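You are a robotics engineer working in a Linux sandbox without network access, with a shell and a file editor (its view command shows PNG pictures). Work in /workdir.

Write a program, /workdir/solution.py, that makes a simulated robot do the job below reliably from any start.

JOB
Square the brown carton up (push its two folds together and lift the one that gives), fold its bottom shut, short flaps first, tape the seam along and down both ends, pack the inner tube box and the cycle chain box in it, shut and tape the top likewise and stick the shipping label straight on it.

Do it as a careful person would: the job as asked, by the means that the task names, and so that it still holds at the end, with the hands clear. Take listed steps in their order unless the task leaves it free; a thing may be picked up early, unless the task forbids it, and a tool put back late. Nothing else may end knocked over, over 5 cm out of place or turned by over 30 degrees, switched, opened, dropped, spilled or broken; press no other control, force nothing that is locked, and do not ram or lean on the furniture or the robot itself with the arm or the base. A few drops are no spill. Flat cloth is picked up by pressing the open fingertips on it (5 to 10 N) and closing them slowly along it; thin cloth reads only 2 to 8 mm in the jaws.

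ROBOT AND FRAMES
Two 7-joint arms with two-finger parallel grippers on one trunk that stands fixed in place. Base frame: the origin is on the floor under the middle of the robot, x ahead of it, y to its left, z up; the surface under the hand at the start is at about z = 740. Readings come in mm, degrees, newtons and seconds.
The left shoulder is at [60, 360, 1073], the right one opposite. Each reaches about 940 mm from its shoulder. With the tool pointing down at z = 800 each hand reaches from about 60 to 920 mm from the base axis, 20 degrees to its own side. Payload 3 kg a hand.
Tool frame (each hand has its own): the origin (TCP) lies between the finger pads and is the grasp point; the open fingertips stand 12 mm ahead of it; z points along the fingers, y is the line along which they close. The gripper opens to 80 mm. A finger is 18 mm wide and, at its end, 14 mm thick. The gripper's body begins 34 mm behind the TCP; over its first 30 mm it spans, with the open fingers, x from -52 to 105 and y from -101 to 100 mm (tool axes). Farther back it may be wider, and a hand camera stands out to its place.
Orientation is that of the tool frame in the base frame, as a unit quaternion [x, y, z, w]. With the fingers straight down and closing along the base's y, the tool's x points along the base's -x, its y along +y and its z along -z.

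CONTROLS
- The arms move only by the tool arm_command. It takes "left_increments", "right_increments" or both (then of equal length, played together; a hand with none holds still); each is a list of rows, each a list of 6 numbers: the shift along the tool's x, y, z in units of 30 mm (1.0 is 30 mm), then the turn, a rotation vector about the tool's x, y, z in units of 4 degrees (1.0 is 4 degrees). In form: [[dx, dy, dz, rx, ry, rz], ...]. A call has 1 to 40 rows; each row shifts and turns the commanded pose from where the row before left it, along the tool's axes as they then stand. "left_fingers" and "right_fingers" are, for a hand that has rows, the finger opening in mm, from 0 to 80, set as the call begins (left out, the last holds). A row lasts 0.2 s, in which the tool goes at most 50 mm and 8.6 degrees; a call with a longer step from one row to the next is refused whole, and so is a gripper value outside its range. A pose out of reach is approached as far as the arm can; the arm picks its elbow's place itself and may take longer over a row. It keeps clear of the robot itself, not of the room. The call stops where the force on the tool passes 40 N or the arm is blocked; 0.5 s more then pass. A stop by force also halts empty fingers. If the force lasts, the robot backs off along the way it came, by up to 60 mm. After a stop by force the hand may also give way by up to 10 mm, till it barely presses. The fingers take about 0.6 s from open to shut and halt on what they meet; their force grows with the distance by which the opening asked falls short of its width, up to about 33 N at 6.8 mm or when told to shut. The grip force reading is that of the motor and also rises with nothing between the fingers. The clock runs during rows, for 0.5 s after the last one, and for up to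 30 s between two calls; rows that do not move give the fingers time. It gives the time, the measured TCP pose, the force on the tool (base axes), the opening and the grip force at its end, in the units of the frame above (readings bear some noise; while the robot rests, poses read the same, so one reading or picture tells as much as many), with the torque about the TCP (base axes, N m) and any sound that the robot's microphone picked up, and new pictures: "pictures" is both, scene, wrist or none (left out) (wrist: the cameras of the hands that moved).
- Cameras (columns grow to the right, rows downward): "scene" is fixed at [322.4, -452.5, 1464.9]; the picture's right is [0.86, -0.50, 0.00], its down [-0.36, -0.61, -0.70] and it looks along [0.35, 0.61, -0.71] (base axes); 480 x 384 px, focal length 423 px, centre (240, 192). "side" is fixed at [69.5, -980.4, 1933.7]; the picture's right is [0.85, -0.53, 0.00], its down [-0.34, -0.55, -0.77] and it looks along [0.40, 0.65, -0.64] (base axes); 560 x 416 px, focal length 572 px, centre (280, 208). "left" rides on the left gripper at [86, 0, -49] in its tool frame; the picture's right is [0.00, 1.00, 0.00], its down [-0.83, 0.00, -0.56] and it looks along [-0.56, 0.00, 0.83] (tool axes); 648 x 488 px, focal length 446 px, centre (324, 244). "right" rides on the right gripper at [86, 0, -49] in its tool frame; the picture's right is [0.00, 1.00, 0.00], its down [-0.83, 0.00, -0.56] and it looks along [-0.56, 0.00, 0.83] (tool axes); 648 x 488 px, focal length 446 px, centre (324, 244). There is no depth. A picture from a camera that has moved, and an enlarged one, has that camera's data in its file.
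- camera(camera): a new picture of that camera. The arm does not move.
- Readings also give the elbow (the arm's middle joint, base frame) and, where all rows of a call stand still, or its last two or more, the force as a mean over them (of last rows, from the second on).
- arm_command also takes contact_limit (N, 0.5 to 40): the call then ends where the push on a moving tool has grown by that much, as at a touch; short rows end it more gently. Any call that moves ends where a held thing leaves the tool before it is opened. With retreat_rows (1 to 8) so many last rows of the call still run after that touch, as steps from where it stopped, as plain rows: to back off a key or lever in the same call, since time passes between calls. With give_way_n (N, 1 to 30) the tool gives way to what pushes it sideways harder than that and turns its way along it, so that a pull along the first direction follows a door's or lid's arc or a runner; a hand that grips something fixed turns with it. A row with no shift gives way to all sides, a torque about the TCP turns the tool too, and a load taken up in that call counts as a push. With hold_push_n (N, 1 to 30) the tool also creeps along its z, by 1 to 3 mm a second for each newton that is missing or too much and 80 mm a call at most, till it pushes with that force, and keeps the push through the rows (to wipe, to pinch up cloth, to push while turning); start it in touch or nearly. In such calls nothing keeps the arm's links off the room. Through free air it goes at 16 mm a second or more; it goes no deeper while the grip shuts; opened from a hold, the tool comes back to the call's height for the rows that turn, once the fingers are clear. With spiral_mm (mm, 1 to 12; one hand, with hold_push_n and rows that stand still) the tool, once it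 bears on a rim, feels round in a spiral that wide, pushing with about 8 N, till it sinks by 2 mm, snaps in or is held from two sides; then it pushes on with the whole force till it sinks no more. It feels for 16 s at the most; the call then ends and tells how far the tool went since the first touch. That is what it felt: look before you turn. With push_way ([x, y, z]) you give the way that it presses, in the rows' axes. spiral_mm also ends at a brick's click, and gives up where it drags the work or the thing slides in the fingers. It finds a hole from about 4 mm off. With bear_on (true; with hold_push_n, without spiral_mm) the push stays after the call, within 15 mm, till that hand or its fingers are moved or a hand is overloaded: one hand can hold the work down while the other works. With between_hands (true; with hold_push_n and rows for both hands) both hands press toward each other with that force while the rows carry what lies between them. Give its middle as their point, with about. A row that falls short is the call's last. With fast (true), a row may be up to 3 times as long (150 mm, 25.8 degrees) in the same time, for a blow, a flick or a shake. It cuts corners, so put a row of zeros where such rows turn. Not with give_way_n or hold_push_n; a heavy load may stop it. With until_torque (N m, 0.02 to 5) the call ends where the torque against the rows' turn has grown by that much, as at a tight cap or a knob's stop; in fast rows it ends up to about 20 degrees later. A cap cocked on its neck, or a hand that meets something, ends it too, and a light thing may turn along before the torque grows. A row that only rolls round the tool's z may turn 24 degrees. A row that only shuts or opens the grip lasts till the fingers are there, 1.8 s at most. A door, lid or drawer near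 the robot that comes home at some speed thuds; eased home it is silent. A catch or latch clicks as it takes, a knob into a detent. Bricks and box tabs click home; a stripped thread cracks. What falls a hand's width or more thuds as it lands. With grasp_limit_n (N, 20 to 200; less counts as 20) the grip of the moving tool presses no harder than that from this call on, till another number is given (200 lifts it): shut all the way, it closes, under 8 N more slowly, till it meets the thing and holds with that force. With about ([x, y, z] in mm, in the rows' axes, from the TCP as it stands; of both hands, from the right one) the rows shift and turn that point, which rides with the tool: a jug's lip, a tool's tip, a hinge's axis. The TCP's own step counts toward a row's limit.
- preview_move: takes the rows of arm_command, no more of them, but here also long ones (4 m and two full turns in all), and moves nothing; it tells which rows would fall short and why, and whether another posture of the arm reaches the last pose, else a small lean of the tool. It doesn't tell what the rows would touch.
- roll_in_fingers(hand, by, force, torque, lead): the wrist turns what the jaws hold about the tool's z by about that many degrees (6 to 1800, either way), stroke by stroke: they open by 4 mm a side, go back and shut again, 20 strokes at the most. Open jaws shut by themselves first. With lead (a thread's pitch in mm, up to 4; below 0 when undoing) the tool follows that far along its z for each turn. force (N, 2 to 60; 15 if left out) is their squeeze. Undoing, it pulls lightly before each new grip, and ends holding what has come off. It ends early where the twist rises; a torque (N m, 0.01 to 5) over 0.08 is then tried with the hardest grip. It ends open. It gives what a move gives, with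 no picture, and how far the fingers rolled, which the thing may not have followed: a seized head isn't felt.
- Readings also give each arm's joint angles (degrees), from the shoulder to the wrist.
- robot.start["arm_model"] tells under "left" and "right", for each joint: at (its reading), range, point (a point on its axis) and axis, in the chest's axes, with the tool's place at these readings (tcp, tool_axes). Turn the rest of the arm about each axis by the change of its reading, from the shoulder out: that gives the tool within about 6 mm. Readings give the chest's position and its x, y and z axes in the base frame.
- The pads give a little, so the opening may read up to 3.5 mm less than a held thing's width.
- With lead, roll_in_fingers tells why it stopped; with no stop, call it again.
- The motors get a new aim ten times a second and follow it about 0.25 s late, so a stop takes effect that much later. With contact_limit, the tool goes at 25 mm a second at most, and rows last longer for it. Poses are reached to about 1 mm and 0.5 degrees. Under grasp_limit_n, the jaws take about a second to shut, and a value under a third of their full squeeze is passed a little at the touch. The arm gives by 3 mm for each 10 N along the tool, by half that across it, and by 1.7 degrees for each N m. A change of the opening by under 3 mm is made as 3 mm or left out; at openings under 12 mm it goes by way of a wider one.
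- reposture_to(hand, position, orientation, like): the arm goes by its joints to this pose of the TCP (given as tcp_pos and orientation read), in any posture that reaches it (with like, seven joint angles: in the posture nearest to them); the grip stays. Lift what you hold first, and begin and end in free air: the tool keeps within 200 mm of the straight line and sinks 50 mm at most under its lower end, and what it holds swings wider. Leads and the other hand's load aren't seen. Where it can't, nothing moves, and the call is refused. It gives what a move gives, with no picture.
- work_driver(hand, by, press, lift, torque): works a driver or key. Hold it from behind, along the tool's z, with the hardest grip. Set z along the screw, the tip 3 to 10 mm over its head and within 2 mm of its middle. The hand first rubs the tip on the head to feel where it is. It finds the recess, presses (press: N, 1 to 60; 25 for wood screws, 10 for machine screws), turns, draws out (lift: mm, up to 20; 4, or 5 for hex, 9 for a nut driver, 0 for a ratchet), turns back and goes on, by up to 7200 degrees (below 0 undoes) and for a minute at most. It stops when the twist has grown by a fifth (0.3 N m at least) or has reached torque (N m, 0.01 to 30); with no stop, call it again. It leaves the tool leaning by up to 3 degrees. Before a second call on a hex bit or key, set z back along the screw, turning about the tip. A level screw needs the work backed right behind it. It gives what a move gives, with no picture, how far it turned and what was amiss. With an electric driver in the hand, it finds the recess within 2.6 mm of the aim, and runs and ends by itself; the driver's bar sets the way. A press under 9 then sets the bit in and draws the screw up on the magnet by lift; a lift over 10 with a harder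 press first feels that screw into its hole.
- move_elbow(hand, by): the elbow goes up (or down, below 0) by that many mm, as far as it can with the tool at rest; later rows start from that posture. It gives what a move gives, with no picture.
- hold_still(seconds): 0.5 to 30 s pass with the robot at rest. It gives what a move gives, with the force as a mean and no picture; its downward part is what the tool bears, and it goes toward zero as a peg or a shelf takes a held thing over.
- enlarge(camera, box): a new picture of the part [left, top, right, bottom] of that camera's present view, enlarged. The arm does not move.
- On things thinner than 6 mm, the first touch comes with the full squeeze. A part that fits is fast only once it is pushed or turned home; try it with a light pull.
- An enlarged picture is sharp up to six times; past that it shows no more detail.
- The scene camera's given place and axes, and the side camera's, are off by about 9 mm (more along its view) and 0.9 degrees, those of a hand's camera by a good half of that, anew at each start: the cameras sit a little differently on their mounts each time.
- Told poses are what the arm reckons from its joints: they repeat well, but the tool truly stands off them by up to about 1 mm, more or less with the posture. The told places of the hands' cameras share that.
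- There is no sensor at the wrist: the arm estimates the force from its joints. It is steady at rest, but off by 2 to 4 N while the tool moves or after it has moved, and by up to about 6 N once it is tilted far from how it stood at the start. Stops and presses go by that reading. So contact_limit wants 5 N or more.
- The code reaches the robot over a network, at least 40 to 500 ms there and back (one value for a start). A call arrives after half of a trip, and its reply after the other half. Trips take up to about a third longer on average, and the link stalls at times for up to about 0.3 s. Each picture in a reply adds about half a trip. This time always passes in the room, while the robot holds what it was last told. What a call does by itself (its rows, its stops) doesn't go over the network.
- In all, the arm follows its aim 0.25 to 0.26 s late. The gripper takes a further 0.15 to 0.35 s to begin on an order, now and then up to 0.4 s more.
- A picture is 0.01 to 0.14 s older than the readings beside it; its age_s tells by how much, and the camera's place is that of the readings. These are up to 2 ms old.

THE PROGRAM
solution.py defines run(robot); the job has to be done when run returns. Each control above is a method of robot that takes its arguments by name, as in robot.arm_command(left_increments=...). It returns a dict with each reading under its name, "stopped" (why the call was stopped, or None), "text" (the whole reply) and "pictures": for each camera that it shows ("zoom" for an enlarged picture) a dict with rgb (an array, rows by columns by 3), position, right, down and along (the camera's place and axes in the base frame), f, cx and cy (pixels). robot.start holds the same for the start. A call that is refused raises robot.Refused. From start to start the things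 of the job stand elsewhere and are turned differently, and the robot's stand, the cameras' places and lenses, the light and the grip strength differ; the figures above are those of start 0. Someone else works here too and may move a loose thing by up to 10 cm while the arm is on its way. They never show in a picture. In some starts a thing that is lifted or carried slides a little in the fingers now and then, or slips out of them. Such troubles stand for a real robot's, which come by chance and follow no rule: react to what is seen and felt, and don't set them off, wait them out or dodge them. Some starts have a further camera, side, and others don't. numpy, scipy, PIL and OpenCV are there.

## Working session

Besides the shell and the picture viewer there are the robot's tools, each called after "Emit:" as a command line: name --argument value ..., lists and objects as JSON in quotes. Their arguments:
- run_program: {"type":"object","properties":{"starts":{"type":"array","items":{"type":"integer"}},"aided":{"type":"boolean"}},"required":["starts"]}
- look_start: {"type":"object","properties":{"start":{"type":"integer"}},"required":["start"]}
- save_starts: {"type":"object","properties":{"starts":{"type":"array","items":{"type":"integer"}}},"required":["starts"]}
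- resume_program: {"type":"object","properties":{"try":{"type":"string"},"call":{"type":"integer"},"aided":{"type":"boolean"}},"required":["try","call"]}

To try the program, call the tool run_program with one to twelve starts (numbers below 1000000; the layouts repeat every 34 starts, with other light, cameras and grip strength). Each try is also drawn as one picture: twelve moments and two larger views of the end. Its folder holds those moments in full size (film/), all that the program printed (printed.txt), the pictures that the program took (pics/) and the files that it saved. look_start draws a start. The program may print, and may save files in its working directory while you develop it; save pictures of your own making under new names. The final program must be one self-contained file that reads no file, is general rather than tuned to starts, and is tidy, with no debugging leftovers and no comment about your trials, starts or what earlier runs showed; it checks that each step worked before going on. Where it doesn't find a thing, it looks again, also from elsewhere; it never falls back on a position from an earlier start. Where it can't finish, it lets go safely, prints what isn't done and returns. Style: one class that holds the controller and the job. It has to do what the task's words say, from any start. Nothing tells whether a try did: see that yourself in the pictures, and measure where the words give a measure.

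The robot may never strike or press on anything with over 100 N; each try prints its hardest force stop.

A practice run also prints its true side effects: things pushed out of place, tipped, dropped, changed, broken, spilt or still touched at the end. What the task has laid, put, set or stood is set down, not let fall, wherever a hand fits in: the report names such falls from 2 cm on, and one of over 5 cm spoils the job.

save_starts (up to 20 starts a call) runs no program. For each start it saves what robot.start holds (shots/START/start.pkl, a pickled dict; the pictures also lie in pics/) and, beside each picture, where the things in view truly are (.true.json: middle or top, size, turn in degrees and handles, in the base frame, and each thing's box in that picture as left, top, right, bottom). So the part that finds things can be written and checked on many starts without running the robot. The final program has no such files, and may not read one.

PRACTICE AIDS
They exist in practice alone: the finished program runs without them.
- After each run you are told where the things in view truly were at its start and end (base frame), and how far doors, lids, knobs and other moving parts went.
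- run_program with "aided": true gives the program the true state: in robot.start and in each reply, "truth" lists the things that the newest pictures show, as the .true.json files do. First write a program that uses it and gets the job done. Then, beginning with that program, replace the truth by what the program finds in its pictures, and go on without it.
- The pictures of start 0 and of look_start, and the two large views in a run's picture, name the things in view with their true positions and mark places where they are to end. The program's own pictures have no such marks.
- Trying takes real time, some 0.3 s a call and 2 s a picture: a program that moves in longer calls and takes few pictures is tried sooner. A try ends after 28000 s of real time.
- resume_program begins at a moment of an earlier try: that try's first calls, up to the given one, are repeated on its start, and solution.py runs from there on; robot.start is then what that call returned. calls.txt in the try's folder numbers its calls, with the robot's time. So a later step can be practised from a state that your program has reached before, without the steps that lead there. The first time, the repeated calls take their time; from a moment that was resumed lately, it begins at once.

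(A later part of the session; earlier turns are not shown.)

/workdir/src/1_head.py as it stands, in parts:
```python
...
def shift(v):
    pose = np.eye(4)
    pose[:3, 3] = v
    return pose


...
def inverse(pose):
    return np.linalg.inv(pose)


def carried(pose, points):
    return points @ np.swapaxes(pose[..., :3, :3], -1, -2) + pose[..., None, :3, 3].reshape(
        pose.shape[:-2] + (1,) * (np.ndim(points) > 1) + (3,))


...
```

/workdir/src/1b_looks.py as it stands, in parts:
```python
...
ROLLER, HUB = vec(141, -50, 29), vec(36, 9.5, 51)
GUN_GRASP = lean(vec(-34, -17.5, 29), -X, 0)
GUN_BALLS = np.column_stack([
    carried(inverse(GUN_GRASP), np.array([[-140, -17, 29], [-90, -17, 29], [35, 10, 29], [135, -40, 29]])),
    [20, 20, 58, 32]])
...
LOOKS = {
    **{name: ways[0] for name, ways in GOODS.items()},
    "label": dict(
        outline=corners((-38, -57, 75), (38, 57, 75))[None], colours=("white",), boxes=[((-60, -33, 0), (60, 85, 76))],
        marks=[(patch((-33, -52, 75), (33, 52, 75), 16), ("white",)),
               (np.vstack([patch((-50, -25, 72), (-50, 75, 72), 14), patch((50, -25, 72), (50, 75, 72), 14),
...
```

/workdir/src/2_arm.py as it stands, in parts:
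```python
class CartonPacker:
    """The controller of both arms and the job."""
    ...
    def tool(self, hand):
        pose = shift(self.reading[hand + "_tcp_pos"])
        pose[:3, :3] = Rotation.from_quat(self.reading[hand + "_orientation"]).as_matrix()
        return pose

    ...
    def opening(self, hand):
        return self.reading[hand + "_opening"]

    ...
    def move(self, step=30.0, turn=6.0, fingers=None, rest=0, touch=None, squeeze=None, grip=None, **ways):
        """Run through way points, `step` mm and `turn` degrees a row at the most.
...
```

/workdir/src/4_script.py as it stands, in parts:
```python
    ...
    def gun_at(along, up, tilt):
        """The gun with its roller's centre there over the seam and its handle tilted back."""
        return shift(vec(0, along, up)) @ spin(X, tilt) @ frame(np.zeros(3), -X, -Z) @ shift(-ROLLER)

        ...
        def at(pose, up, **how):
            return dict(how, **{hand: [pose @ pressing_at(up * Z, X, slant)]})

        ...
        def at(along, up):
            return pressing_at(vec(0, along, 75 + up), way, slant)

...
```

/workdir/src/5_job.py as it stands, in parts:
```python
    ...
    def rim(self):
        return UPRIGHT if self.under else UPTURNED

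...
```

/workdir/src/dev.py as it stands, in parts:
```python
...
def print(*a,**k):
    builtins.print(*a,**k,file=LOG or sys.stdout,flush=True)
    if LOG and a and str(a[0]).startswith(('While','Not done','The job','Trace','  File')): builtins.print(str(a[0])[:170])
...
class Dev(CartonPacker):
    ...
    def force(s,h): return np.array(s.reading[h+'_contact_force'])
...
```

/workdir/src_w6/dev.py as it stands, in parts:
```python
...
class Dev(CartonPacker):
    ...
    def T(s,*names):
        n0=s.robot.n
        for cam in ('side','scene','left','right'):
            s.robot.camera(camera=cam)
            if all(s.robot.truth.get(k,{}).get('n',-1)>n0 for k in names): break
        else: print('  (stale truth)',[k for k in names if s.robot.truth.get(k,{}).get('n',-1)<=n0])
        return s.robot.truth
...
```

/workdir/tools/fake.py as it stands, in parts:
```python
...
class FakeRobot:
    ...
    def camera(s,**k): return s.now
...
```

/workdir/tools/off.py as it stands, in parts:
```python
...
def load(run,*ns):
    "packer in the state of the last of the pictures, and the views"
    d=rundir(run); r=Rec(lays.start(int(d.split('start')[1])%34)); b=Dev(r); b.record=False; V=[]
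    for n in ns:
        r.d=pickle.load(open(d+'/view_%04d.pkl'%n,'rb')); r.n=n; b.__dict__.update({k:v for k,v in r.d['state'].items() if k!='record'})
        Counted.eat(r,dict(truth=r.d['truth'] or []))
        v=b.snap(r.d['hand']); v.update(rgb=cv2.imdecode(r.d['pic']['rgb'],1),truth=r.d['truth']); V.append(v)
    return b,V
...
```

```bash
cd /workdir && cat src/3_eyes.py; ls runs | tail -20; cat tools/log.sh; cat tools/build.py
```

```text
    # ------------------------------------------------------------------ pictures

    def snap(self, hand):
        """A new picture of a hand's camera, each pixel sorted by its kind of colour."""
        self.wait(0.5)
        picture = self.robot.camera(camera=hand)["pictures"][hand]
        rgb = cv2.GaussianBlur(picture["rgb"].astype(np.float32), (0, 0), 0.8) + 4
        tint = np.log(rgb[..., ::2] / rgb[..., 1:2])
        green = (tint < -0.09).all(-1) & (rgb[..., 1] > 40)
        if green.mean() > 0.15 or hand not in self.table_colour:
            self.table_colour[hand] = np.median(rgb[green], 0) if green.any() else vec(100, 122, 100)
        table = self.table_colour[hand].astype(np.float32)
        kinds = norm(tint[..., None, :] - np.log(table[::2] / table[1]) - TINTS).argmin(-1).astype(np.uint8)
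        by_orange = cv2.dilate(np.uint8(kinds == KINDS.index("orange")), np.ones((7, 7))) > 0
        kinds[by_orange & (kinds == KINDS.index("card"))] = KINDS.index("orange")
        light = rgb[..., 1] / table[1]
        kinds[(light < 0.15) | ((kinds == KINDS.index("white")) & (light < 0.9))] = KINDS.index("dark")
        view = dict(hand=hand, kinds=kinds, light=light, redness=tint[..., 0] - tint[..., 1], f=picture["f"],
                    centre=vec(picture["cx"], picture["cy"]) - 0.5,
                    camera=frame(picture["position"], picture["along"], picture["right"]))
        in_the_way = [self.standing(OTHER[hand])]
        for side in HANDS:
            fingers = finger_balls(self.opening(side) - 5)
            in_the_way.append((carried(self.tool(side), fingers[:, :3]), fingers[:, 3] + 5))
        centres, radii = map(np.concatenate, zip(*in_the_way))
        depths = carried(inverse(view["camera"]), centres)[:, 2]
        for at, depth, radius in zip(self.project(view, centres), depths, radii):
            if depth > radius and norm(at) < 3000:
                cv2.circle(kinds, tuple(map(int, at)), int(1.2 * view["f"] * radius / depth), HIDDEN, -1)
        kinds[:3] = kinds[-3:] = kinds[:, :3] = kinds[:, -3:] = HIDDEN
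        return view

    def look(self, target, reach, count=2, slants=(0, -15), headings=range(0, 360, 30)):
        """Pictures of a point from well apart, taken about `reach` away."""
        views, used, waiting, busy = [], [], [], self.busy
        for hand in [hand for hand in HANDS if hand not in busy] * 3:
            if len(used) == count:
                break
            if hand in waiting:
                views += [self.snap(one) for one in waiting]
                waiting, self.busy = [], busy
            options = [(a, slant) for a in headings for slant in slants
                       if all(abs(wrap(a - b)) > 65 - 10 * len(used) for b in used)]
            scripts = [[{hand: [place(*target[:2], a, target[2]) @ spin(Y, slant) @ lean(
                vec(86 - reach * sind(31), 0, reach * cosd(31) - 49), -X, 0)]}] for a, slant in options]
            rated = self.rate(scripts)
            scores = np.array([score for score, _ in rated])
            for i in np.argsort(self.random.rand(len(scores)) - scores)[:3]:
                if scores[i] > 1 and self.bring(rated[i][1]):
                    used.append(options[i][0])
                    waiting.append(hand)
                    self.busy = busy | set(waiting)
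                    break
        self.busy = busy
        if not used and not busy:
            raise RuntimeError("the arms find no way to look there")
        return views + [self.snap(hand) for hand in waiting + [*busy]]

    def project(self, view, points, mount=None):
        local = carried(inverse(view["camera"] @ (self.mounts[view["hand"]] if mount is None else mount)), points)
        return view["f"] * local[..., :2] / np.maximum(local[..., 2:], 1) + view["centre"]

    @staticmethod
    def pixels(image, at):
        at = np.clip(at + 0.5, 0, vec(*image.shape[1::-1]) - 1).astype(np.int32)
        return image[at[..., 1], at[..., 0]]

    def silhouette(self, view, parts):
        shape = np.zeros_like(view["kinds"])
        for part in np.clip(self.project(view, parts), -3000, 3000):
            cv2.fillConvexPoly(shape, cv2.convexHull(np.round(16 * part).astype(np.int32)), 1, shift=4)
        return shape > 0

    def match(self, views, marks, poses):
        """How well the pictures show the marks' colours (1 at best) for a thing at each pose."""
        total = np.zeros(len(poses))
        for points, colours in marks:
            cloud = carried(poses, points)
            kinds = np.array([self.pixels(view["kinds"], self.project(view, cloud)) for view in views])
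            seen = (kinds != HIDDEN).sum((0, 2))
            total += worth(colours, -0.4)[kinds].sum((0, 2)) / np.maximum(seen + 0.1 * len(points), 0.7 * len(points))
        return total / len(marks)

    def search(self, views, marks, near, radius, turn):
        """The pose on the table, within so far of `near`, at which the marks match best, and how well."""
        def grid(poses, radius, step, turn, angle):
            moves = patch((-radius, -radius, 0), (radius, radius, 0), step)
            poses = np.array([pose @ spin(Z, a) for pose in poses for a in np.arange(-turn, turn + 1, angle)])
            poses = np.repeat(poses[None], len(moves), 0)
            poses[..., :3, 3] += moves[:, None]
            return poses.reshape(-1, 4, 4)

        def best(poses, marks, count):
            scores = np.concatenate([self.match(views, marks, poses[i:i + 2000]) for i in range(0, len(poses), 2000)])
            scores -= (norm((poses - near)[:, :3, 3]) + 60 * norm((poses - near)[:, :3, 0])) / 20000
            order = np.argsort(-scores)[:count]
            return poses[order], scores[order]

        poses, points = grid([near], radius, 14, turn, 12), np.vstack([points for points, _ in marks])
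        poses = poses[(poses[:, :3, 3] @ self.edge[:3] > self.edge[3]) & (self.gap(carried(
            poses, corners(points.min(0), points.max(0))[::2]), 0, (self.room["left"], self.room["back"])) > -60)]
        if not len(poses):
            return near, -1.0
        few = [(points[::len(points) // 12 + 1], colours) for points, colours in marks]
        poses, scores = best(grid(best(best(poses, few, 1500)[0], marks, 20)[0], 8, 4, 6, 3), marks, 1)
        return poses[0], scores[0]

    def edges(self, view, parts, colours, reach):
        """Points on the outline of parts (each between two corners) for which the picture has an edge
        within `reach` pixels, where it has it, and how many points of the outline are in sight."""
        flat, pairs = np.clip(self.project(view, parts), -3000, 3000), []
        for i, part in enumerate(flat.astype(np.float32)):
            hull = cv2.convexHull(part, returnPoints=False)[:, 0]
            for a, b in zip(hull, np.roll(hull, -1)):
                count = min(int(norm(part[a] - part[b]) / 7), 60)
                pairs += [(i * len(part) + a, i * len(part) + b, (k + 0.5) / count) for k in range(count)]
        shape = self.silhouette(view, parts)
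        one, two, share = np.reshape(pairs, (-1, 3)).T
        one, two, flat, parts = one.astype(int), two.astype(int), flat.reshape(-1, 2), parts.reshape(-1, 3)
        at = self.project(view, parts[one] + share[:, None] * (parts[two] - parts[one]))
        outward = unit(flat[two] - flat[one]) @ np.array([[0, -1], [1, 0]])
        kinds = self.pixels(view["kinds"], at[:, None] + np.arange(-reach - 3.5, reach + 4)[:, None] * outward[:, None])
        in_sight = (~self.pixels(shape, at + 2 * outward) & ~self.pixels(shape, at + 5 * outward)
                    & (kinds[:, reach:reach + 8] != HIDDEN).all(1))
        drop = sliding_window_view(worth(colours, -0.7)[kinds], 8, 1) @ np.repeat([1, -1], 4) / 8
        drop -= np.abs(np.arange(-reach, reach + 1)) / (12 * reach)
        found = in_sight & (drop.max(1) > 0.6)
        seen = at + (drop.argmax(1) - reach)[:, None] * outward
        return [v[found] for v in (one, two, share[:, None], outward, seen)], in_sight.sum()

    def fit(self, views, model, colours, pose, numbers=(), play=(), calibrate=False):
        """Lay the outline that `model` gives for some numbers on the pictures' edges.

        Gives the pose, the numbers (each may stray by about its `play`) and the share of the outline
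        that lies on an edge. With `calibrate` the cameras' mounts are fitted too."""
        def unpack(x):
            mounts = dict(zip(HANDS, map(frame_of, x[-12:].reshape(2, 6)))) if calibrate else self.mounts
            return pose @ place(*x[:3], 0), numbers + x[4:4 + len(play)], mounts

        def misses(x):
            at, shape, mounts = unpack(x)
            points = carried(at, model(*shape)).reshape(-1, 3)
            return np.concatenate([
                np.sum((self.project(view, points[one] + share * (points[two] - points[one]), mounts[view["hand"]])
                        - seen) * outward, 1) + x[3] for view, ((one, two, share, outward, seen), _) in zip(views, found)])

        spread = np.r_[30, 30, 10, 0.3, play, [2, 2, 2, 0.25, 0.25, 0.25] * 2 * calibrate]
        numbers, x = np.array(numbers, float), np.zeros(len(spread))
        for reach in (16, 12, 8, 5, 4, 3):
            at, shape, self.mounts = unpack(x)
            found = [self.edges(view, carried(at, model(*shape)), colours, reach) for view in views]
            miss, step = misses(x), np.zeros(len(x))
            slopes = np.column_stack([(misses(x + d) - miss) * 100 for d in np.diag(spread) / 100])
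            for scale in (reach, reach / 2, reach / 3, reach / 3):
                weighted = slopes.T / (1 + ((miss + slopes @ step) / scale) ** 2)
                step = -np.linalg.solve(weighted @ slopes + np.eye(len(x)), weighted @ miss + x / spread)
            x = x + step * spread
        at, shape, self.mounts = unpack(x)
        return at, shape, np.sum(np.abs(misses(x)) < 2.5) / max(sum(count for _, count in found), 20)

    # ------------------------------------------------------------------ finding things

    def survey(self):
        """Look all round from above, find the room and the things, and calibrate both cameras."""
        views, arm, flat = [], self.arms["right"], ("on its side", 2)
        self.bench = self.tool("right")[:3, 3] * vec(1, 1, 0) + TABLE * Z
        self.move(right=[shift(Z * (TABLE + 440 - self.tool("right")[2, 3])) @ self.aim["right"]])
        for place_to_look in (vec(-40, 120, 480), vec(-40, -160, 480), vec(0, 0, 400), None):
            q = self.joints("right")
            recent = [self.snap("right") for q[6] in np.linspace(arm["high"][6] - 14, arm["low"][6] + 14, 6)
                      if self.travel("right", q)]
            views += recent
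            if self.find_room(views):
                self.find_all(recent)
                self.at["carton"] = shift(self.bench)
                if self.find_carton(recent, [(*flat, 400, 96)]) > 0.1:
                    recent += self.look(self.at["carton"][:3, 3], 490, 4)
                    if self.fit(recent, self.carton, CARD, self.at["carton"], calibrate=True)[2] > 0.7:
                        self.find_room(views)
                        if self.find_all(recent) and self.find_carton(recent, [(*flat, 28, 12)]) > 0.7:
                            self.bench = self.at["carton"][:3, 3]
                            return
            if place_to_look is not None:
                self.prepare("look round", [[{"right": [lean(self.bench + place_to_look, -X, 0)]}]])
        missing = [name for name in LOOKS if name not in self.at]
        raise RuntimeError("the survey does not find the " + ", ".join(missing or ["flat carton"]))

    def find_room(self, views):
        """The table's front edge, and walls along its left and far edges."""
        ground = patch((0, -900, TABLE), (1500, 900, TABLE), 4).reshape(376, -1, 3)
        kinds = np.array([self.pixels(view["kinds"], self.project(view, ground)) for view in views])
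        green = (kinds == KINDS.index("table")).any(0).astype(np.uint8)
        _, blobs, sizes, _ = cv2.connectedComponentsWithStats(cv2.morphologyEx(green, cv2.MORPH_OPEN, np.ones((7, 7))))
        top = ground[np.isin(blobs, 1 + np.flatnonzero(sizes[1:, cv2.CC_STAT_AREA] > 1000))]
        if len(top) < 5000:
            return False
        yaws = np.arange(-70, 70, 0.25)
        depths = [np.ptp(np.percentile(top[::3] @ vec(cosd(a), sind(a), 0), (0.2, 99.8))) for a in yaws]
        ahead, left = spin(Z, yaws[np.argmin(depths)])[:3, :2].T
        self.edge = np.r_[ahead, np.percentile(top @ ahead, 0.2) - 2]
        self.room["back"] = np.r_[-ahead, -np.percentile(top @ ahead, 99.8)][None]
        self.room["left"] = np.r_[-left, -np.percentile(top @ left, 99.8)][None]
        return True

    def find_all(self, views):
        near = frame(self.bench, Z, self.edge[:3])
        found = [self.find(name, views, near, 560) for name in LOOKS if name != "leaflet"]
        if self.find("leaflet", views, near @ shift(280 * X), 300, 36):
            sheet = block(self.at["leaflet"] @ spin(Y, 35), (-3, -215, 0), (300, 215, 325))
            self.room["leaflet"] = np.vstack([sheet[[1, 3, 4]], [[0, 0, 1, TABLE + 270]]])
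        return all(found)

    def find(self, name, views, near, radius, turn=180):
        found = []
        for looks in GOODS.get(name, [self.looks[name]]):
            pose, score = self.search(views, looks["marks"], near, radius, turn)
            if score > 0.55:
                fitted, _, share = self.fit(views, lambda: looks["outline"], looks["colours"], pose)
                found.append((share + score / 2 - 0.1 * len(found), looks, fitted if share > 0.45 else pose))
        if found:
            _, self.looks[name], pose = max(found, key=lambda entry: entry[0])
            self.mark(name, pose)
        return bool(found)

    def mark(self, name, pose):
        self.at[name] = pose
        self.things[name] = [block(pose, low, high) for low, high in self.looks[name]["boxes"]]

    def see(self, name):
        """Find a thing anew, at first from close by and then over more and more of the table."""
        for reach, radius in ((340, 120), (480, 220), (560, 560)):
            if self.find(name, self.look(carried(self.at[name], 40 * Z), reach), self.at[name], radius):
                return self.at[name]
        if not self.find(name, self.look(self.bench, 560, 4, (-15,)), self.at[name], 560):
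            raise RuntimeError("the %s is not found" % name)
        return self.at[name]

    def carton(self):
        return carton_parts(self.attitude, self.under, self.shear, *self.flaps)

    def expect(self, pose, **state):
        """Take note of how the carton rests."""
        vars(self).update(state)
        self.at["carton"] = pose
        points = self.carton().reshape(-1, 3)
        self.things["carton"] = [block(pose, points.min(0), points.max(0))]

    def find_carton(self, views, guesses):
        """Take the guess (attitude, shear, how far moved and turned at most) that explains the pictures
        best; gives how well it fits."""
        def cover(pose, numbers):
            parts = carried(pose, model(*numbers))
            return sum(worth(CARD, -1)[view["kinds"][self.silhouette(view, parts)]].sum() for view in views)

        results = []
        for attitude, shear, radius, turn in guesses:
            model = functools.partial(carton_parts, attitude, self.under)
            numbers, loose = np.r_[shear, self.flaps], attitude == "standing" and not self.taped
            play = np.r_[np.clip(shear / 15, 0.5, 5), np.full(4, 3.0 if loose else 0.5)]
            pose = self.search(views, [(scatter(model(*numbers), 30), CARD)], self.at["carton"], radius, turn)[0]
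            pose, numbers, share = self.fit(views, model, CARD, pose, numbers, play)
            if loose:
                for i in range(1, 5):
                    tries = np.tile(numbers, (9, 1))
                    tries[1:, i] = np.arange(-15, 91, 15)
                    numbers = max(tries, key=lambda t: cover(pose, t) - 12 * abs(t[i] - numbers[i]))
                pose, numbers, share = self.fit(views, model, CARD, pose, numbers, play)
            results.append((cover(pose, numbers), share, attitude, pose, numbers))
        _, share, attitude, pose, numbers = max(results, key=lambda result: result[0])
        if attitude in ("standing", "on its head") and abs(wrap(heading(pose) - 40)) > 90:
            pose, numbers = pose @ spin(Z, 180), numbers[[0, 2, 1, 4, 3]]
        if numbers[0] < 15 and self.slot_light(views, pose @ spin(Z, 180)) < self.slot_light(views, pose):
            pose = pose @ spin(Z, 180)
        self.expect(pose, attitude=attitude, shear=numbers[0], flaps=numbers[1:])
        return share

    def slot_light(self, views, pose):
        """How bright it is where the flat carton's upper layer would have its slots."""
        along = np.r_[np.arange(-110, -50, 6), np.arange(56, 116, 6)]
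        points = carried(pose, np.array([[(x, y, 11) for x in np.arange(-44, -26, 1.5)] for y in along]))
        darkest = []
        for view in views:
            at = self.project(view, points)
            seen = (self.pixels(view["kinds"], at) != HIDDEN).all(1)
            light = self.pixels(view["light"], at)[seen]
            darkest += list(light.min(1) / light.max(1))
        return np.mean(darkest or [1])

    def see_carton(self):
        """Look at the carton, first for the way it should rest now and then for any other."""
        expected = dict(pose=self.at["carton"], attitude=self.attitude, shear=self.shear, flaps=self.flaps)
        others = [(attitude, 90) for attitude in ATTITUDES if self.under or attitude != "on its head"]
        if not self.under:
            others += [("on its side", shear) for shear in (2, 25, 45, 68)]
        for reach, fair in ((490, 0.62), (540, 0.55), (600, 0.5)):
            views = self.look(carried(self.at["carton"], self.carton().mean((0, 1))), reach)
            self.follow_others(views)
            likely = [(self.attitude, self.shear, 112, 36)]
            for guesses, enough in ((likely, 0.75), (likely + [(*other, reach / 2, 180) for other in others], fair)):
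                if self.find_carton(views, guesses) > enough:
                    return views
                self.expect(**expected)
        raise RuntimeError("the carton is not made out")

    def follow_others(self, views):
        """Look for things that the pictures show to have left their places."""
        for name in self.things.keys() - {"carton"}:
            if self.match(views, self.looks[name]["marks"], self.at[name][None])[0] < -0.2:
                self.find(name, views, self.at[name], 126)

    def in_place(self, name, hands):
        """Whether a thing is still where it was seen, judged from where the hands hover."""
        pose, looks = self.at[name], self.looks.get(name)
        parts, colours = (looks["outline"], looks["colours"]) if looks else (self.carton(), CARD)
        found = [self.edges(self.snap(hand), carried(pose, parts), colours, 10) for hand in hands]
        on_edge, in_sight = np.sum([(len(points[0]), count) for points, count in found], 0)
        if on_edge > 0.55 * (in_sight - 10) or distance(pose, self.doubted) < 8:
            return True
        self.doubted = pose
        return False
067_start0
067_start29
067_start9
068_start9
069_start14
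069_start17
069_start24
069_start29
069_start3
069_start5
070_start14
071_start14
072_start14
073_start29
074_start29
075_start29
076_start29
077_start29
078_start29
079_start29
#!/bin/bash
# log.sh RUN : the dev log without the per-move lines
sed -E 's/ *[lr]\[[^]]*\]([lr]\[[^]]*\])? #[0-9]* L \[[^]]*\] F\[[^]]*\] o[0-9]* R \[[^]]*\] F\[[^]]*\] o[0-9]*//g; s/ 0\.00//g' /workdir/runs/$1*/log.txt | grep -v '^ *$'
#!/usr/bin/env python3
# build.py [RUN:TAG]  -> dev solution.py ;  build.py final
import sys,glob,pickle,zlib,base64,re
src=''.join(open(f).read() for f in sorted(glob.glob('/workdir/src/[0-9]*.py')))
if sys.argv[1:]==['final']: open('/workdir/solution.py','w').write(src); sys.exit()
enc=lambda b:repr(base64.b64encode(zlib.compress(b)))
state='None'; s=9
if len(sys.argv)>1:
    r,tag=sys.argv[1].split(':'); d=sorted(glob.glob(f'/workdir/runs/{r}'+('' if '_' in r else '_*')))[0]; s=int(d.split('start')[1])%34
    b=open(glob.glob(f'{d}/**/ck_{tag}.pkl',recursive=True)[0],'rb').read(); state=enc(b); print('resume',d.split('/')[-1],'call',pickle.loads(b)[0])
st=pickle.load(open(f'/workdir/shots/{s}/start.pkl','rb'))
open('/workdir/solution.py','w').write(src+open('/workdir/src/dev.py').read()+'STATE=%s\nSTART=%s\n'%(state,enc(pickle.dumps({k:st[k] for k in('arm_model','chest position')})))+open('/workdir/exp.py').read())
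```

```bash
cd /workdir && tools/log.sh 079 | cut -c1-330
```

```text
== taping the bottom #242 t557 cpu0
<tape  [-0.1 -0.7] 0.0>  take the tape gun: 0/1 score 18 #253 {127/131}  tape the seam: 2/9 score 4 #289 (gun [-1.3 -0.2 -1.5]){262/281}[l 19.1>19.1 +0mm o-1.6](rip1)[r 3.8>3.8 +0mm o+0.4](rip2)(rip1)[r 9.7>9.7 +0mm o+0.0](rip1)(rip6)(rip1)[l 18.2>23.0 +3mm o-0.4](rip1 snap1)[r -1.0>6.7 +15mm o+0.0](snap1)  put the tape gun back
    C q0.90 standing (588,-314|87.2) sh 88 [85 82 90 89]  err [-0.9  1.3  0.5] lw=87 rw=87 #342
== inspecting the bottom's tape #342 t721 cpu3
 0.15/0.06 0.14/0.04 0.08/0.08 0.04/0.10 0.43/-0.01 0.46/-0.05 0.57/-0.14 0.59/-0.16 0.60/-0.14 0.59/-0.12 -0.02/0.08While inspecting the bottom's tape, a stretch of the seam or of an end is bare; looking again.
    C q0.89 standing (587,-313|87.6) sh 88 [85 84 90 89]  err [0.5 0.3 0.5] rw=87 #357
== taping the bottom #357 t742 cpu4
<tape  [ 1.8 -2.7] 0.3>  take the tape gun: 0/1 score 18 #368 {86/134}  tape the seam: 2/9 score 2 #405 (gun [-2.2  0.1 -1.9]){187/207}[l 15.5>18.6 +2mm o+0.0](rip1)[r 4.4>4.4 +0mm o+0.4](rip2)(rip1)[r 7.2>10.5 +2mm o+0.0](rip1)(rip6)(rip1)[l 19.2>22.6 +2mm o+0.4][r 2.1>1.5 +16mm o+0.0](snap1)  put the tape gun back: 0/1 score 1
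    C q0.91 standing (589,-315|87.2) sh 88 [84 83 90 89]  err [-1.2  1.2  0.5] lw=87 rw=87 #460
== inspecting the bottom's tape #460 t909 cpu6
 0.14/0.03 0.16/0.05 0.07/0.07 0.03/0.13 0.42/-0.02 0.46/-0.04 0.59/-0.14 0.59/-0.16 0.60/-0.15 0.60/-0.13 -0.01/0.09While inspecting the bottom's tape, a stretch of the seam or of an end is bare; looking again.
    C q0.88 standing (588,-314|87.5) sh 87 [86 82 90 88]  err [-0.2  0.6  0.5] lw=87 rw=87 #475
== taping the bottom #475 t930 cpu7
<tape  [-0.1 -0.7] 0.4>  take the tape gun: 0/1 score 18 #486 {128/131}  tape the seam: 2/9 score 2 #522 (gun [ 0.1 -0.4 -0.7]){194/213}[l 17.1>17.1 +0mm o+0.0](rip1)[r 5.7>5.7 +0mm o+0.4](rip2)(rip1)[r 8.4>10.9 +1mm o+0.0](rip1)(rip6)(rip1)[l 18.2>21.1 +3mm o+0.0](rip1 snap1)[r -0.2>5.6 +16mm o+0.0](snap1)  put the tape gun bac
    C q0.87 standing (588,-315|87.7) sh 87 [85 83 90 81]  err [-0.3  0.7  0.5] rw=88 #575
== inspecting the bottom's tape #575 t1094 cpu10
 0.15/0.05 0.10/0.06 0.01/0.12 0.03/0.11 0.49/-0.03 0.46/-0.05 0.58/-0.14 0.60/-0.15 0.59/-0.13 0.59/-0.14/0.00While inspecting the bottom's tape, a stretch of the seam or of an end is bare; looking again.
    C q0.82 standing (588,-314|87.6) sh 88 [85 74 90 83]  err [0.1 0.4 0.5] lw=88 rw=88 #593
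== taping the bottom #593 t1123 cpu11
<tape  [ 0.9 -1.1] 0.3>  take the tape gun: 0/1 score 18 #603 {128/132}  tape the seam: 2/9 score 1 #646 (gun [-2.  -0.2 -1.3]){193/229}[l 16.0>19.5 +2mm o+0.0](rip1)[r 6.3>6.3 +0mm o+0.4](rip2)(rip1)[r 8.5>11.9 +1mm o+0.0](rip1)(rip6)(rip1)[l 20.0>23.6 +2mm o+0.0](rip1)[r 6.5>6.5 +0mm o+0.4](rip2)(snap1)  put the tape gun back:
    C q0.87 standing (589,-315|87.8) sh 87 [86 84 90 81]  err [-0.8  0.5  0.5] rw=88 #716
== inspecting the bottom's tape #716 t1308 cpu13
 0.15/0.03 0.10/0.06 0.03/0.11 0.02/0.11 0.44/-0.05 0.44/-0.04 0.57/-0.13 0.59/-0.16 0.60/-0.16 0.59/-0.14 0.67/-0.06 0.64/-0.09
    C q0.77 standing (589,-314|88.2) sh 87 [90 90 90 90]  err [-1.2  0.1  0.5] lw=88 rw=88 #734
== turning the carton over #734 t1332 cpu14
  lay the carton down: 2/12 score 7 #737 {126/175}{152/181}
    C q0.88 on its end (566,-330|109.9) sh 93 [0 0 1 0]  err [0.4 0.6 0.1] rw=87 #758
== standing the carton up, top uppermost #758 t1390 cpu32
  stand the carton up: 23/120 score 7 #762 {79/99}
    C q0.89 standing (651,-263|14.6) sh 92 [ 1 -2  0  1]  err [-0.1  0.7 -0.2] lw=87 rw=87 #780
== packing the inner tube box #780 t1440 cpu40
<inner [-1.9  0.4] -1.0>  pack the inner tube box: 57/80 score 12 #791 {76/111}
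    C q0.88 standing (650,-262|14.5) sh 92 [ 0 -2  0  0]  err [0.3 0.  0.5] lw=87 rw=87 #812
== packing the cycle chain box #812 t1499 cpu42
<cycle [ 0.6 -2.8] -0.5>  pack the cycle chain box: 26/56 score 17 #821 {80/84}(thud1)
    C q0.86 standing (650,-262|14.6) sh 92 [-1 -1 -1  0]  err [ 0.7  0.1 -0.2] lw=87 rw=87 #843
== folding the top's short flaps #843 t1557 cpu44
  fold the short flaps: 0/1 score 19 #846 {141/179}{157/175}
    C q0.85 standing (651,-263|14.2) sh 93 [ 1 -2 68 70]  err [-0.8  1.  -0.2] ltf=68 lw=87 rtf=68 rw=87 #863
== folding the top's long flaps #863 t1599 cpu45
  fold the long flaps: 0/4 score 12 #867 {177/182}{186/216}
    C q0.95 standing (650,-263|14.2) sh 93 [54 51 82 83]  err [ 0.2  1.  -0.2] Ktf=53 ftf=52 lw=87 rw=87 #901
== taping the top #901 t1688 cpu47
  turn the carton: 2/6 score 13 #905 {100/101}{137/138}
    C q0.93 standing (545,-356|83.0) sh 92 [54 50 81 80]  err [ 0.6  1.  -0.2] Ktf=53 ftf=52 lw=88 rw=88 #923
== taping the top #923 t1726 cpu51
<tape  [ 0.8 -0.7] 0.2>  take the tape gun: 0/1 score 18 #934 {126/130}  tape the seam: 2/9 score 3 #962 (gun [ 0.3 -0.4 -1.2]){273/275}[l 16.5>19.9 +2mm o-2.0](rip1)[r 4.7>4.7 +0mm o+0.4](rip2)(rip1)[r 10.5>10.5 +0mm o+0.0](rip1)(rip6)(rip1)(rip1)[l 19.3>22.4 +2mm o+0.4](rip1)[r 5.6>5.6 +0mm o+0.8](rip3 snap1)(rip1)(snap1)  put
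    C q0.92 standing (546,-356|83.1) sh 92 [82 84 91 89]  err [-0.1  0.7 -0.2] lw=88 rw=88 #1010
== inspecting the top's tape #1010 t1880 cpu53
 0.13/0.03 0.10/0.07 0.05/0.09 -0.06/0.17 0.53/-0.13 0.51/-0.11 0.56/-0.12 0.52/-0.11 0.49/-0.19 0.45/-0.22 0.53/-0.06 0.50/-0.07
    C q0.87 standing (545,-355|83.4) sh 92 [90 90 90 90]  err [ 0.3  0.2 -0.2] rw=88 #1028
== taking the label #1028 t1909 cpu54
<label [2.4 2.7] -0.1>  take the label: 24/56 score 9 #1037 {71/110}   !stop #1044 L [ 280  450 1270] F[ 1  4 -2] o70 R [755 -71 824] F[2 1 1] o0
[] [ 18.2 -60.5 -18.3 132.9 -16.7 105.6   4.2] [  35.1   61.1   -2.5   66.8  -57.5   69.7 -158.2]
While taking the label, a move fell short: stopped in row 7 (right hand): the held thing left the tool; the commanded pose is now the measured one; looking again.
    C q0.87 standing (545,-356|83.2) sh 92 [90 90 90 90]  err [ 0.5  0.5 -0.2] lw=88 rw=88 #1055
== taking the label #1055 t1956 cpu57
<label [3.  1.9] -1.0>  take the label: 32/56 score 9 #1065 {62/92}
    C q1.00 standing (542,-354|82.4) sh 93 [90 90 90 90]  err [ 3.4 -0.9 -0.2] lw=88 #1075
== sticking the label on #1075 t1992 cpu59
  carry the label over: 0/4 score 10 #1075 
    TWIST -1.0 [-14.8 -25.3   0.6] sag [28.5] share 0.29 #1080
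  carry the label over: 0/4 score 8 #1080 {186/186}  FAILED hold the label down [-99. -99. -99. -99.]
    left: | no posture
== pressing the label down #1089 t2026 cpu60
  press the label down: 4/8 score 20 #1100 [r 13.3>13.3 +0mm o+0.0][r 13.4>11.0 -1mm o+0.0][r 8.2>11.4 +1mm o+0.4][r 12.1>12.1 +0mm o+0.0][r 10.1>10.1 +0mm o+0.0]LABEL 0.7 [-36.7  -9.3  20. ] 83.0
The job is done.
```

```bash
cd /workdir && ls runs/079_start29 | head -20; sed -n 288,322p runs/079_start29/calls.txt | cut -c1-200; grep -n "snap" runs/078_start29/log.txt runs/077_start29/log.txt runs/07[0-2]_start14/log.txt | cut -c1-400 | head
```

```text
calls.txt
ck_1010.pkl
ck_1028.pkl
ck_1055.pkl
ck_1075.pkl
ck_1089.pkl
ck_242.pkl
ck_342.pkl
ck_357.pkl
ck_460.pkl
ck_475.pkl
ck_575.pkl
ck_593.pkl
ck_716.pkl
ck_734.pkl
ck_758.pkl
ck_780.pkl
ck_812.pkl
ck_843.pkl
ck_863.pkl
288 617.6 s reposture_to
289 620.0 s reposture_to
290 621.1 s hold_still
291 621.2 s camera
292 622.7 s arm_command
293 625.9 s arm_command
294 628.3 s arm_command
295 630.5 s arm_command
296 632.9 s arm_command
297 637.0 s arm_command
298 638.3 s arm_command
299 640.6 s arm_command
300 645.8 s arm_command
301 654.4 s arm_command
302 656.8 s arm_command
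303 660.0 s arm_command
304 661.8 s arm_command
305 662.5 s arm_command
306 668.6 s arm_command
307 670.2 s arm_command
308 671.2 s arm_command
309 672.2 s arm_command
310 673.0 s arm_command
311 673.8 s arm_command
312 676.1 s arm_command
313 680.5 s arm_command
314 683.7 s arm_command
315 687.5 s arm_command
316 688.8 s reposture_to
317 689.9 s reposture_to
318 691.0 s reposture_to
319 692.1 s reposture_to
320 693.0 s reposture_to
321 694.0 s reposture_to
322 695.0 s reposture_to
runs/072_start14/log.txt:38:(snap1)102 -49 -46 at [105.  -49.6] F [ 7.2 -0.3] Tz 0.41 o 23.7 23.1grep: runs/078_start29/log.txt: No such file or directory
grep: runs/077_start29/log.txt: No such file or directory
```

```bash
cd /workdir && grep -n "rip\|snap" runs/067_start0/log.txt runs/067_start9/log.txt runs/069_start5/log.txt runs/069_start3/log.txt runs/069_start24/log.txt | sed -E 's/\{[0-9/]*\}//g; s/.*tape the seam/tape/' | cut -c1-300
```

```text
grep: runs/067_start0/log.txt: No such file or directory
grep: runs/067_start9/log.txt: No such file or directory
```

```bash
cd /workdir && cat > exp.py <<'EOF'
LOUD=True
def main(b):
    b.looks["tape gun"]=LOOKS["tape gun"]; b.load['right']=GUN_BALLS; b.asked['right']=0; b.verbose=3
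    top=b.at['carton']@shift((b.rim()+6)*Z); b.aim['right']=top@b.gun_at(100,9,-45)@GUN_GRASP; r0=b.reading
    def go(*p,**k):
        CartonPacker.move(b,right=[top@b.gun_at(*p)@GUN_GRASP],step=6,turn=4,**k)
        G=inverse(top)@b.tool('right')@inverse(GUN_GRASP); F=top[:3,:3].T@(b.force('right')-r0['right_contact_force']); T=top[:3,:3].T@np.subtract(b.reading['right_ft_torque'],r0['right_ft_torque'])
        print(p,carried(G,ROLLER),'F',F,'T %.2f'%T[0],'o %.1f'%b.opening('right'),'LF',top[:3,:3].T@(b.force('left')-r0['left_contact_force']))
    for p in [(100,9,-45),(108,22,-47),(117,22,-56),(126,22,-65),(135,22,-74),(135,12,-74),(135,2,-74),(135,-8,-74)]: go(*p)
    b.robot.camera(camera='right'); b.robot.camera(camera='scene'); b.robot.camera(camera='side')
    for p in [(130,-8,-74),(126,-8,-74),(122,-8,-74),(118,-8,-74),(114,-8,-74),(110,-8,-74)]: go(*p)
    b.robot.camera(camera='right'); b.robot.camera(camera='side')
EOF
python3 tools/build.py 079_start29:242
```

```text
resume 079_start29 call 242
```

Emit:
resume_program --try "079_start29" --call 305 --aided true

```text
start 29: the program ran to its end; ended at 679 s after 19 calls; force stops 1, the hardest at 50 N; side effects: spares carton front bottom is still touched; spares gun is still touched; picture: runs/080_start29/film.png
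truly, at the start (base frame, mm): inner tube box middle [734.0, -48.0, 764.0], turned 123.0 degrees; brown carton inside top [597.0, -268.0, 818.0], turned -105.0 degrees; cycle chain box middle [819.0, 34.0, 756.0], turned -7.0 degrees; shipping label middle [826.0, -128.0, 815.0], turned -130.0 degrees; brown carton back bottom flap middle [515.0, -401.0, 751.0], turned to 0.0 degrees (shut 90.0, open 0.0); brown carton front bottom flap middle [554.0, -256.0, 742.0], turned to 0.0 degrees (shut 90.0, open 0.0); brown carton back wall middle [596.0, -423.0, 751.0], turned to 178.0 degrees (shut 90.0, open 0.0); brown carton left bottom flap middle [567.0, -223.0, 748.0], turned to 0.0 degrees (shut 90.0, open 0.0); red tape gun middle [438.0, -555.0, 769.0], turned -40.0 degrees; brown carton left wall middle [644.0, -244.0, 748.0], turned to 2.0 degrees (shut 90.0, open 0.0); brown carton back top flap middle [677.0, -445.0, 751.0], turned to 0.0 degrees (shut 90.0, open 0.0); brown carton front top flap middle [716.0, -300.0, 742.0], turned to 0.0 degrees (shut 90.0, open 0.0); brown carton left top flap middle [721.0, -265.0, 748.0], turned to 0.0 degrees (shut 90.0, open 0.0); hub cone middle [299.0, -674.0, 747.0], turned -135.0 degrees
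truly, at the end (base frame, mm): brown carton middle [594.0, -238.0, 861.0], turned 177.0 degrees; inner tube box middle [734.0, -48.0, 764.0], turned 123.0 degrees; brown carton inside top [591.0, -314.0, 901.0], turned 177.0 degrees; cycle chain box middle [819.0, 34.0, 756.0], turned -7.0 degrees; shipping label middle [826.0, -128.0, 815.0], turned -130.0 degrees; brown carton front bottom flap middle [592.0, -276.0, 907.0], turned to 90.3 degrees (shut 90.0, open 0.0); red tape gun middle [356.0, -305.0, 979.0], turned -8.0 degrees; brown carton right bottom flap middle [514.0, -313.0, 903.0], turned to 90.0 degrees (shut 90.0, open 0.0); brown carton back bottom flap middle [582.0, -353.0, 907.0], turned to 90.3 degrees (shut 90.0, open 0.0); brown carton left bottom flap middle [661.0, -316.0, 903.0], turned to 90.0 degrees (shut 90.0, open 0.0); brown carton front top flap middle [594.0, -238.0, 778.0], turned to 0.9 degrees (shut 90.0, open 0.0); brown carton back wall middle [581.0, -391.0, 861.0], turned to 92.6 degrees (shut 90.0, open 0.0); brown carton left wall middle [699.0, -319.0, 861.0], turned to 87.4 degrees (shut 90.0, open 0.0); brown carton left top flap middle [699.0, -319.0, 782.0], turned to -0.0 degrees (shut 90.0, open 0.0); label feeder middle [846.0, -145.0, 777.0], turned -130.0 degrees; hub cone middle [299.0, -674.0, 747.0], turned -135.0 degrees
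truly, parts that move: brown carton back bottom flap turns from 90 (shut) to 0 (open) degrees: 0 at the start, -2 to 90.3 on the way, 90.3 at the end; brown carton front bottom flap turns from 90 (shut) to 0 (open) degrees: 0 at the start, -0.6 to 90.3 on the way, 90.3 at the end; brown carton back wall turns from 90 (shut) to 0 (open) degrees: 178 at the start, 45 to 178 on the way, 92.6 at the end; brown carton left bottom flap turns from 90 (shut) to 0 (open) degrees: 0 at the start, 0 to 115.8 on the way, 90 at the end; brown carton left wall turns from 90 (shut) to 0 (open) degrees: 2 at the start, 2 to 135 on the way, 87.4 at the end; brown carton back top flap turns from 90 (shut) to 0 (open) degrees: 0 at the start, -0.5 to 2.3 on the way, 2.1 at the end; brown carton front top flap turns from 90 (shut) to 0 (open) degrees: 0 at the start, 0 to 3 on the way, 0.9 at the end; brown carton left top flap turns from 90 (shut) to 0 (open) degrees: 0 at the start, 0 to 0 on the way, -0 at the end
(100, 9, -45) [ 0.1 99.6 10.2] F [-0.1  0.2  0. ] T 0.00 o 22.2 LF [-0.1 -0.   0.1]
(108, 22, -47) [  0.6 108.8  21.8] F [-0.2 -0.1 -1.7] T 0.06 o 21.8 LF [-0.5 -0.7 -0.3]
(117, 22, -56) [ -0.7 117.6  21.6] F [ 0.1  0.3 -1.8] T 0.25 o 21.8 LF [-0.9 -0.7 -0.1]
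(126, 22, -65) [ -0.5 126.3  21.5] F [-0.5  0.6 -1.8] T 0.14 o 21.8 LF [-0.5 -0.3  0.2]
(135, 22, -74) [ -0.8 134.9  19.2] F [ 2.9 -5.2 -0.6] T 0.42 o 25.7 LF [-0.7 -0.8 -0.4]
(135, 12, -74) [  0.4 135.9  11.7] F [-0.7  0.2 -0.8] T 0.33 o 25.7 LF [-0.3 -0.2  0.3]
(135, 2, -74) [  0.  135.7   0.8] F [ 0.1 -0.4 -1.4] T 0.26 o 25.7 LF [-0.3 -0.4  0.5]
(135, -8, -74) [ -0.1 136.   -9.6] F [-0.3 -0.2 -1. ] T 0.18 o 25.7 LF [-0.6 -0.7 -0.3]
(130, -8, -74) [  0.6 131.1  -9.3] F [-0.2 -0.1 -3.4] T 0.14 o 25.7 LF [-0.3 -0.1  0.5]
(126, -8, -74) [  0.8 126.4  -8.7] F [ 0.4  2.1 -2.3] T 0.20 o 25.7 LF [-0.9 -0.6  0.1]
(122, -8, -74) [ -0.3 122.2  -9.3] F [-0.6  0.7 -2.4] T 0.19 o 25.7 LF [-0.5 -0.3  0.1]
(118, -8, -74) [  0.4 118.4  -8.5] F [-0.2  1.1 -1.4] T 0.38 o 25.7 LF [ 0.  -0.4  0.3]
(114, -8, -74) [  0.3 114.1  -8.4] F [ 0.1  0.6 -1.5] T 0.35 o 25.7 LF [-0.2 -0.1  0.5]
(110, -8, -74) [ -0.  110.8  -8.1] F [-1.   0.7 -1.8] T 0.35 o 25.7 LF [-0.5 -0.5  0.2]
```

```bash
cd /workdir; ls runs/080_start29/pics | tail; cat tools/m.py | head -20; python3 tools/m.py v/b.png 2 640 $(ls runs/080_start29/pics/*.png | tail -5 | head -4)
```

```text
354_right.json
354_right.png
355_scene.json
355_scene.png
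356_side.json
356_side.png
363_right.json
363_right.png
364_side.json
364_side.png
import sys
from PIL import Image,ImageDraw
# m.py out cols width files...
out,n,w=sys.argv[1],int(sys.argv[2]),int(sys.argv[3]); fs=sys.argv[4:]
ims=[]
for f in fs:
    im=Image.open(f).convert('RGB'); im=im.resize((w,int(im.height*w/im.width)),Image.LANCZOS); ImageDraw.Draw(im).text((4,4),'/'.join(f.split('/')[-3::2])[:-4],fill=(255,255,0)); ims.append(im)
h=max(i.height for i in ims)
M=Image.new('RGB',(w*min(n,len(ims)),h*((len(ims)+n-1)//n)))
for i,im in enumerate(ims): M.paste(im,(w*(i%n),h*(i//n)))
M.save(out)
```

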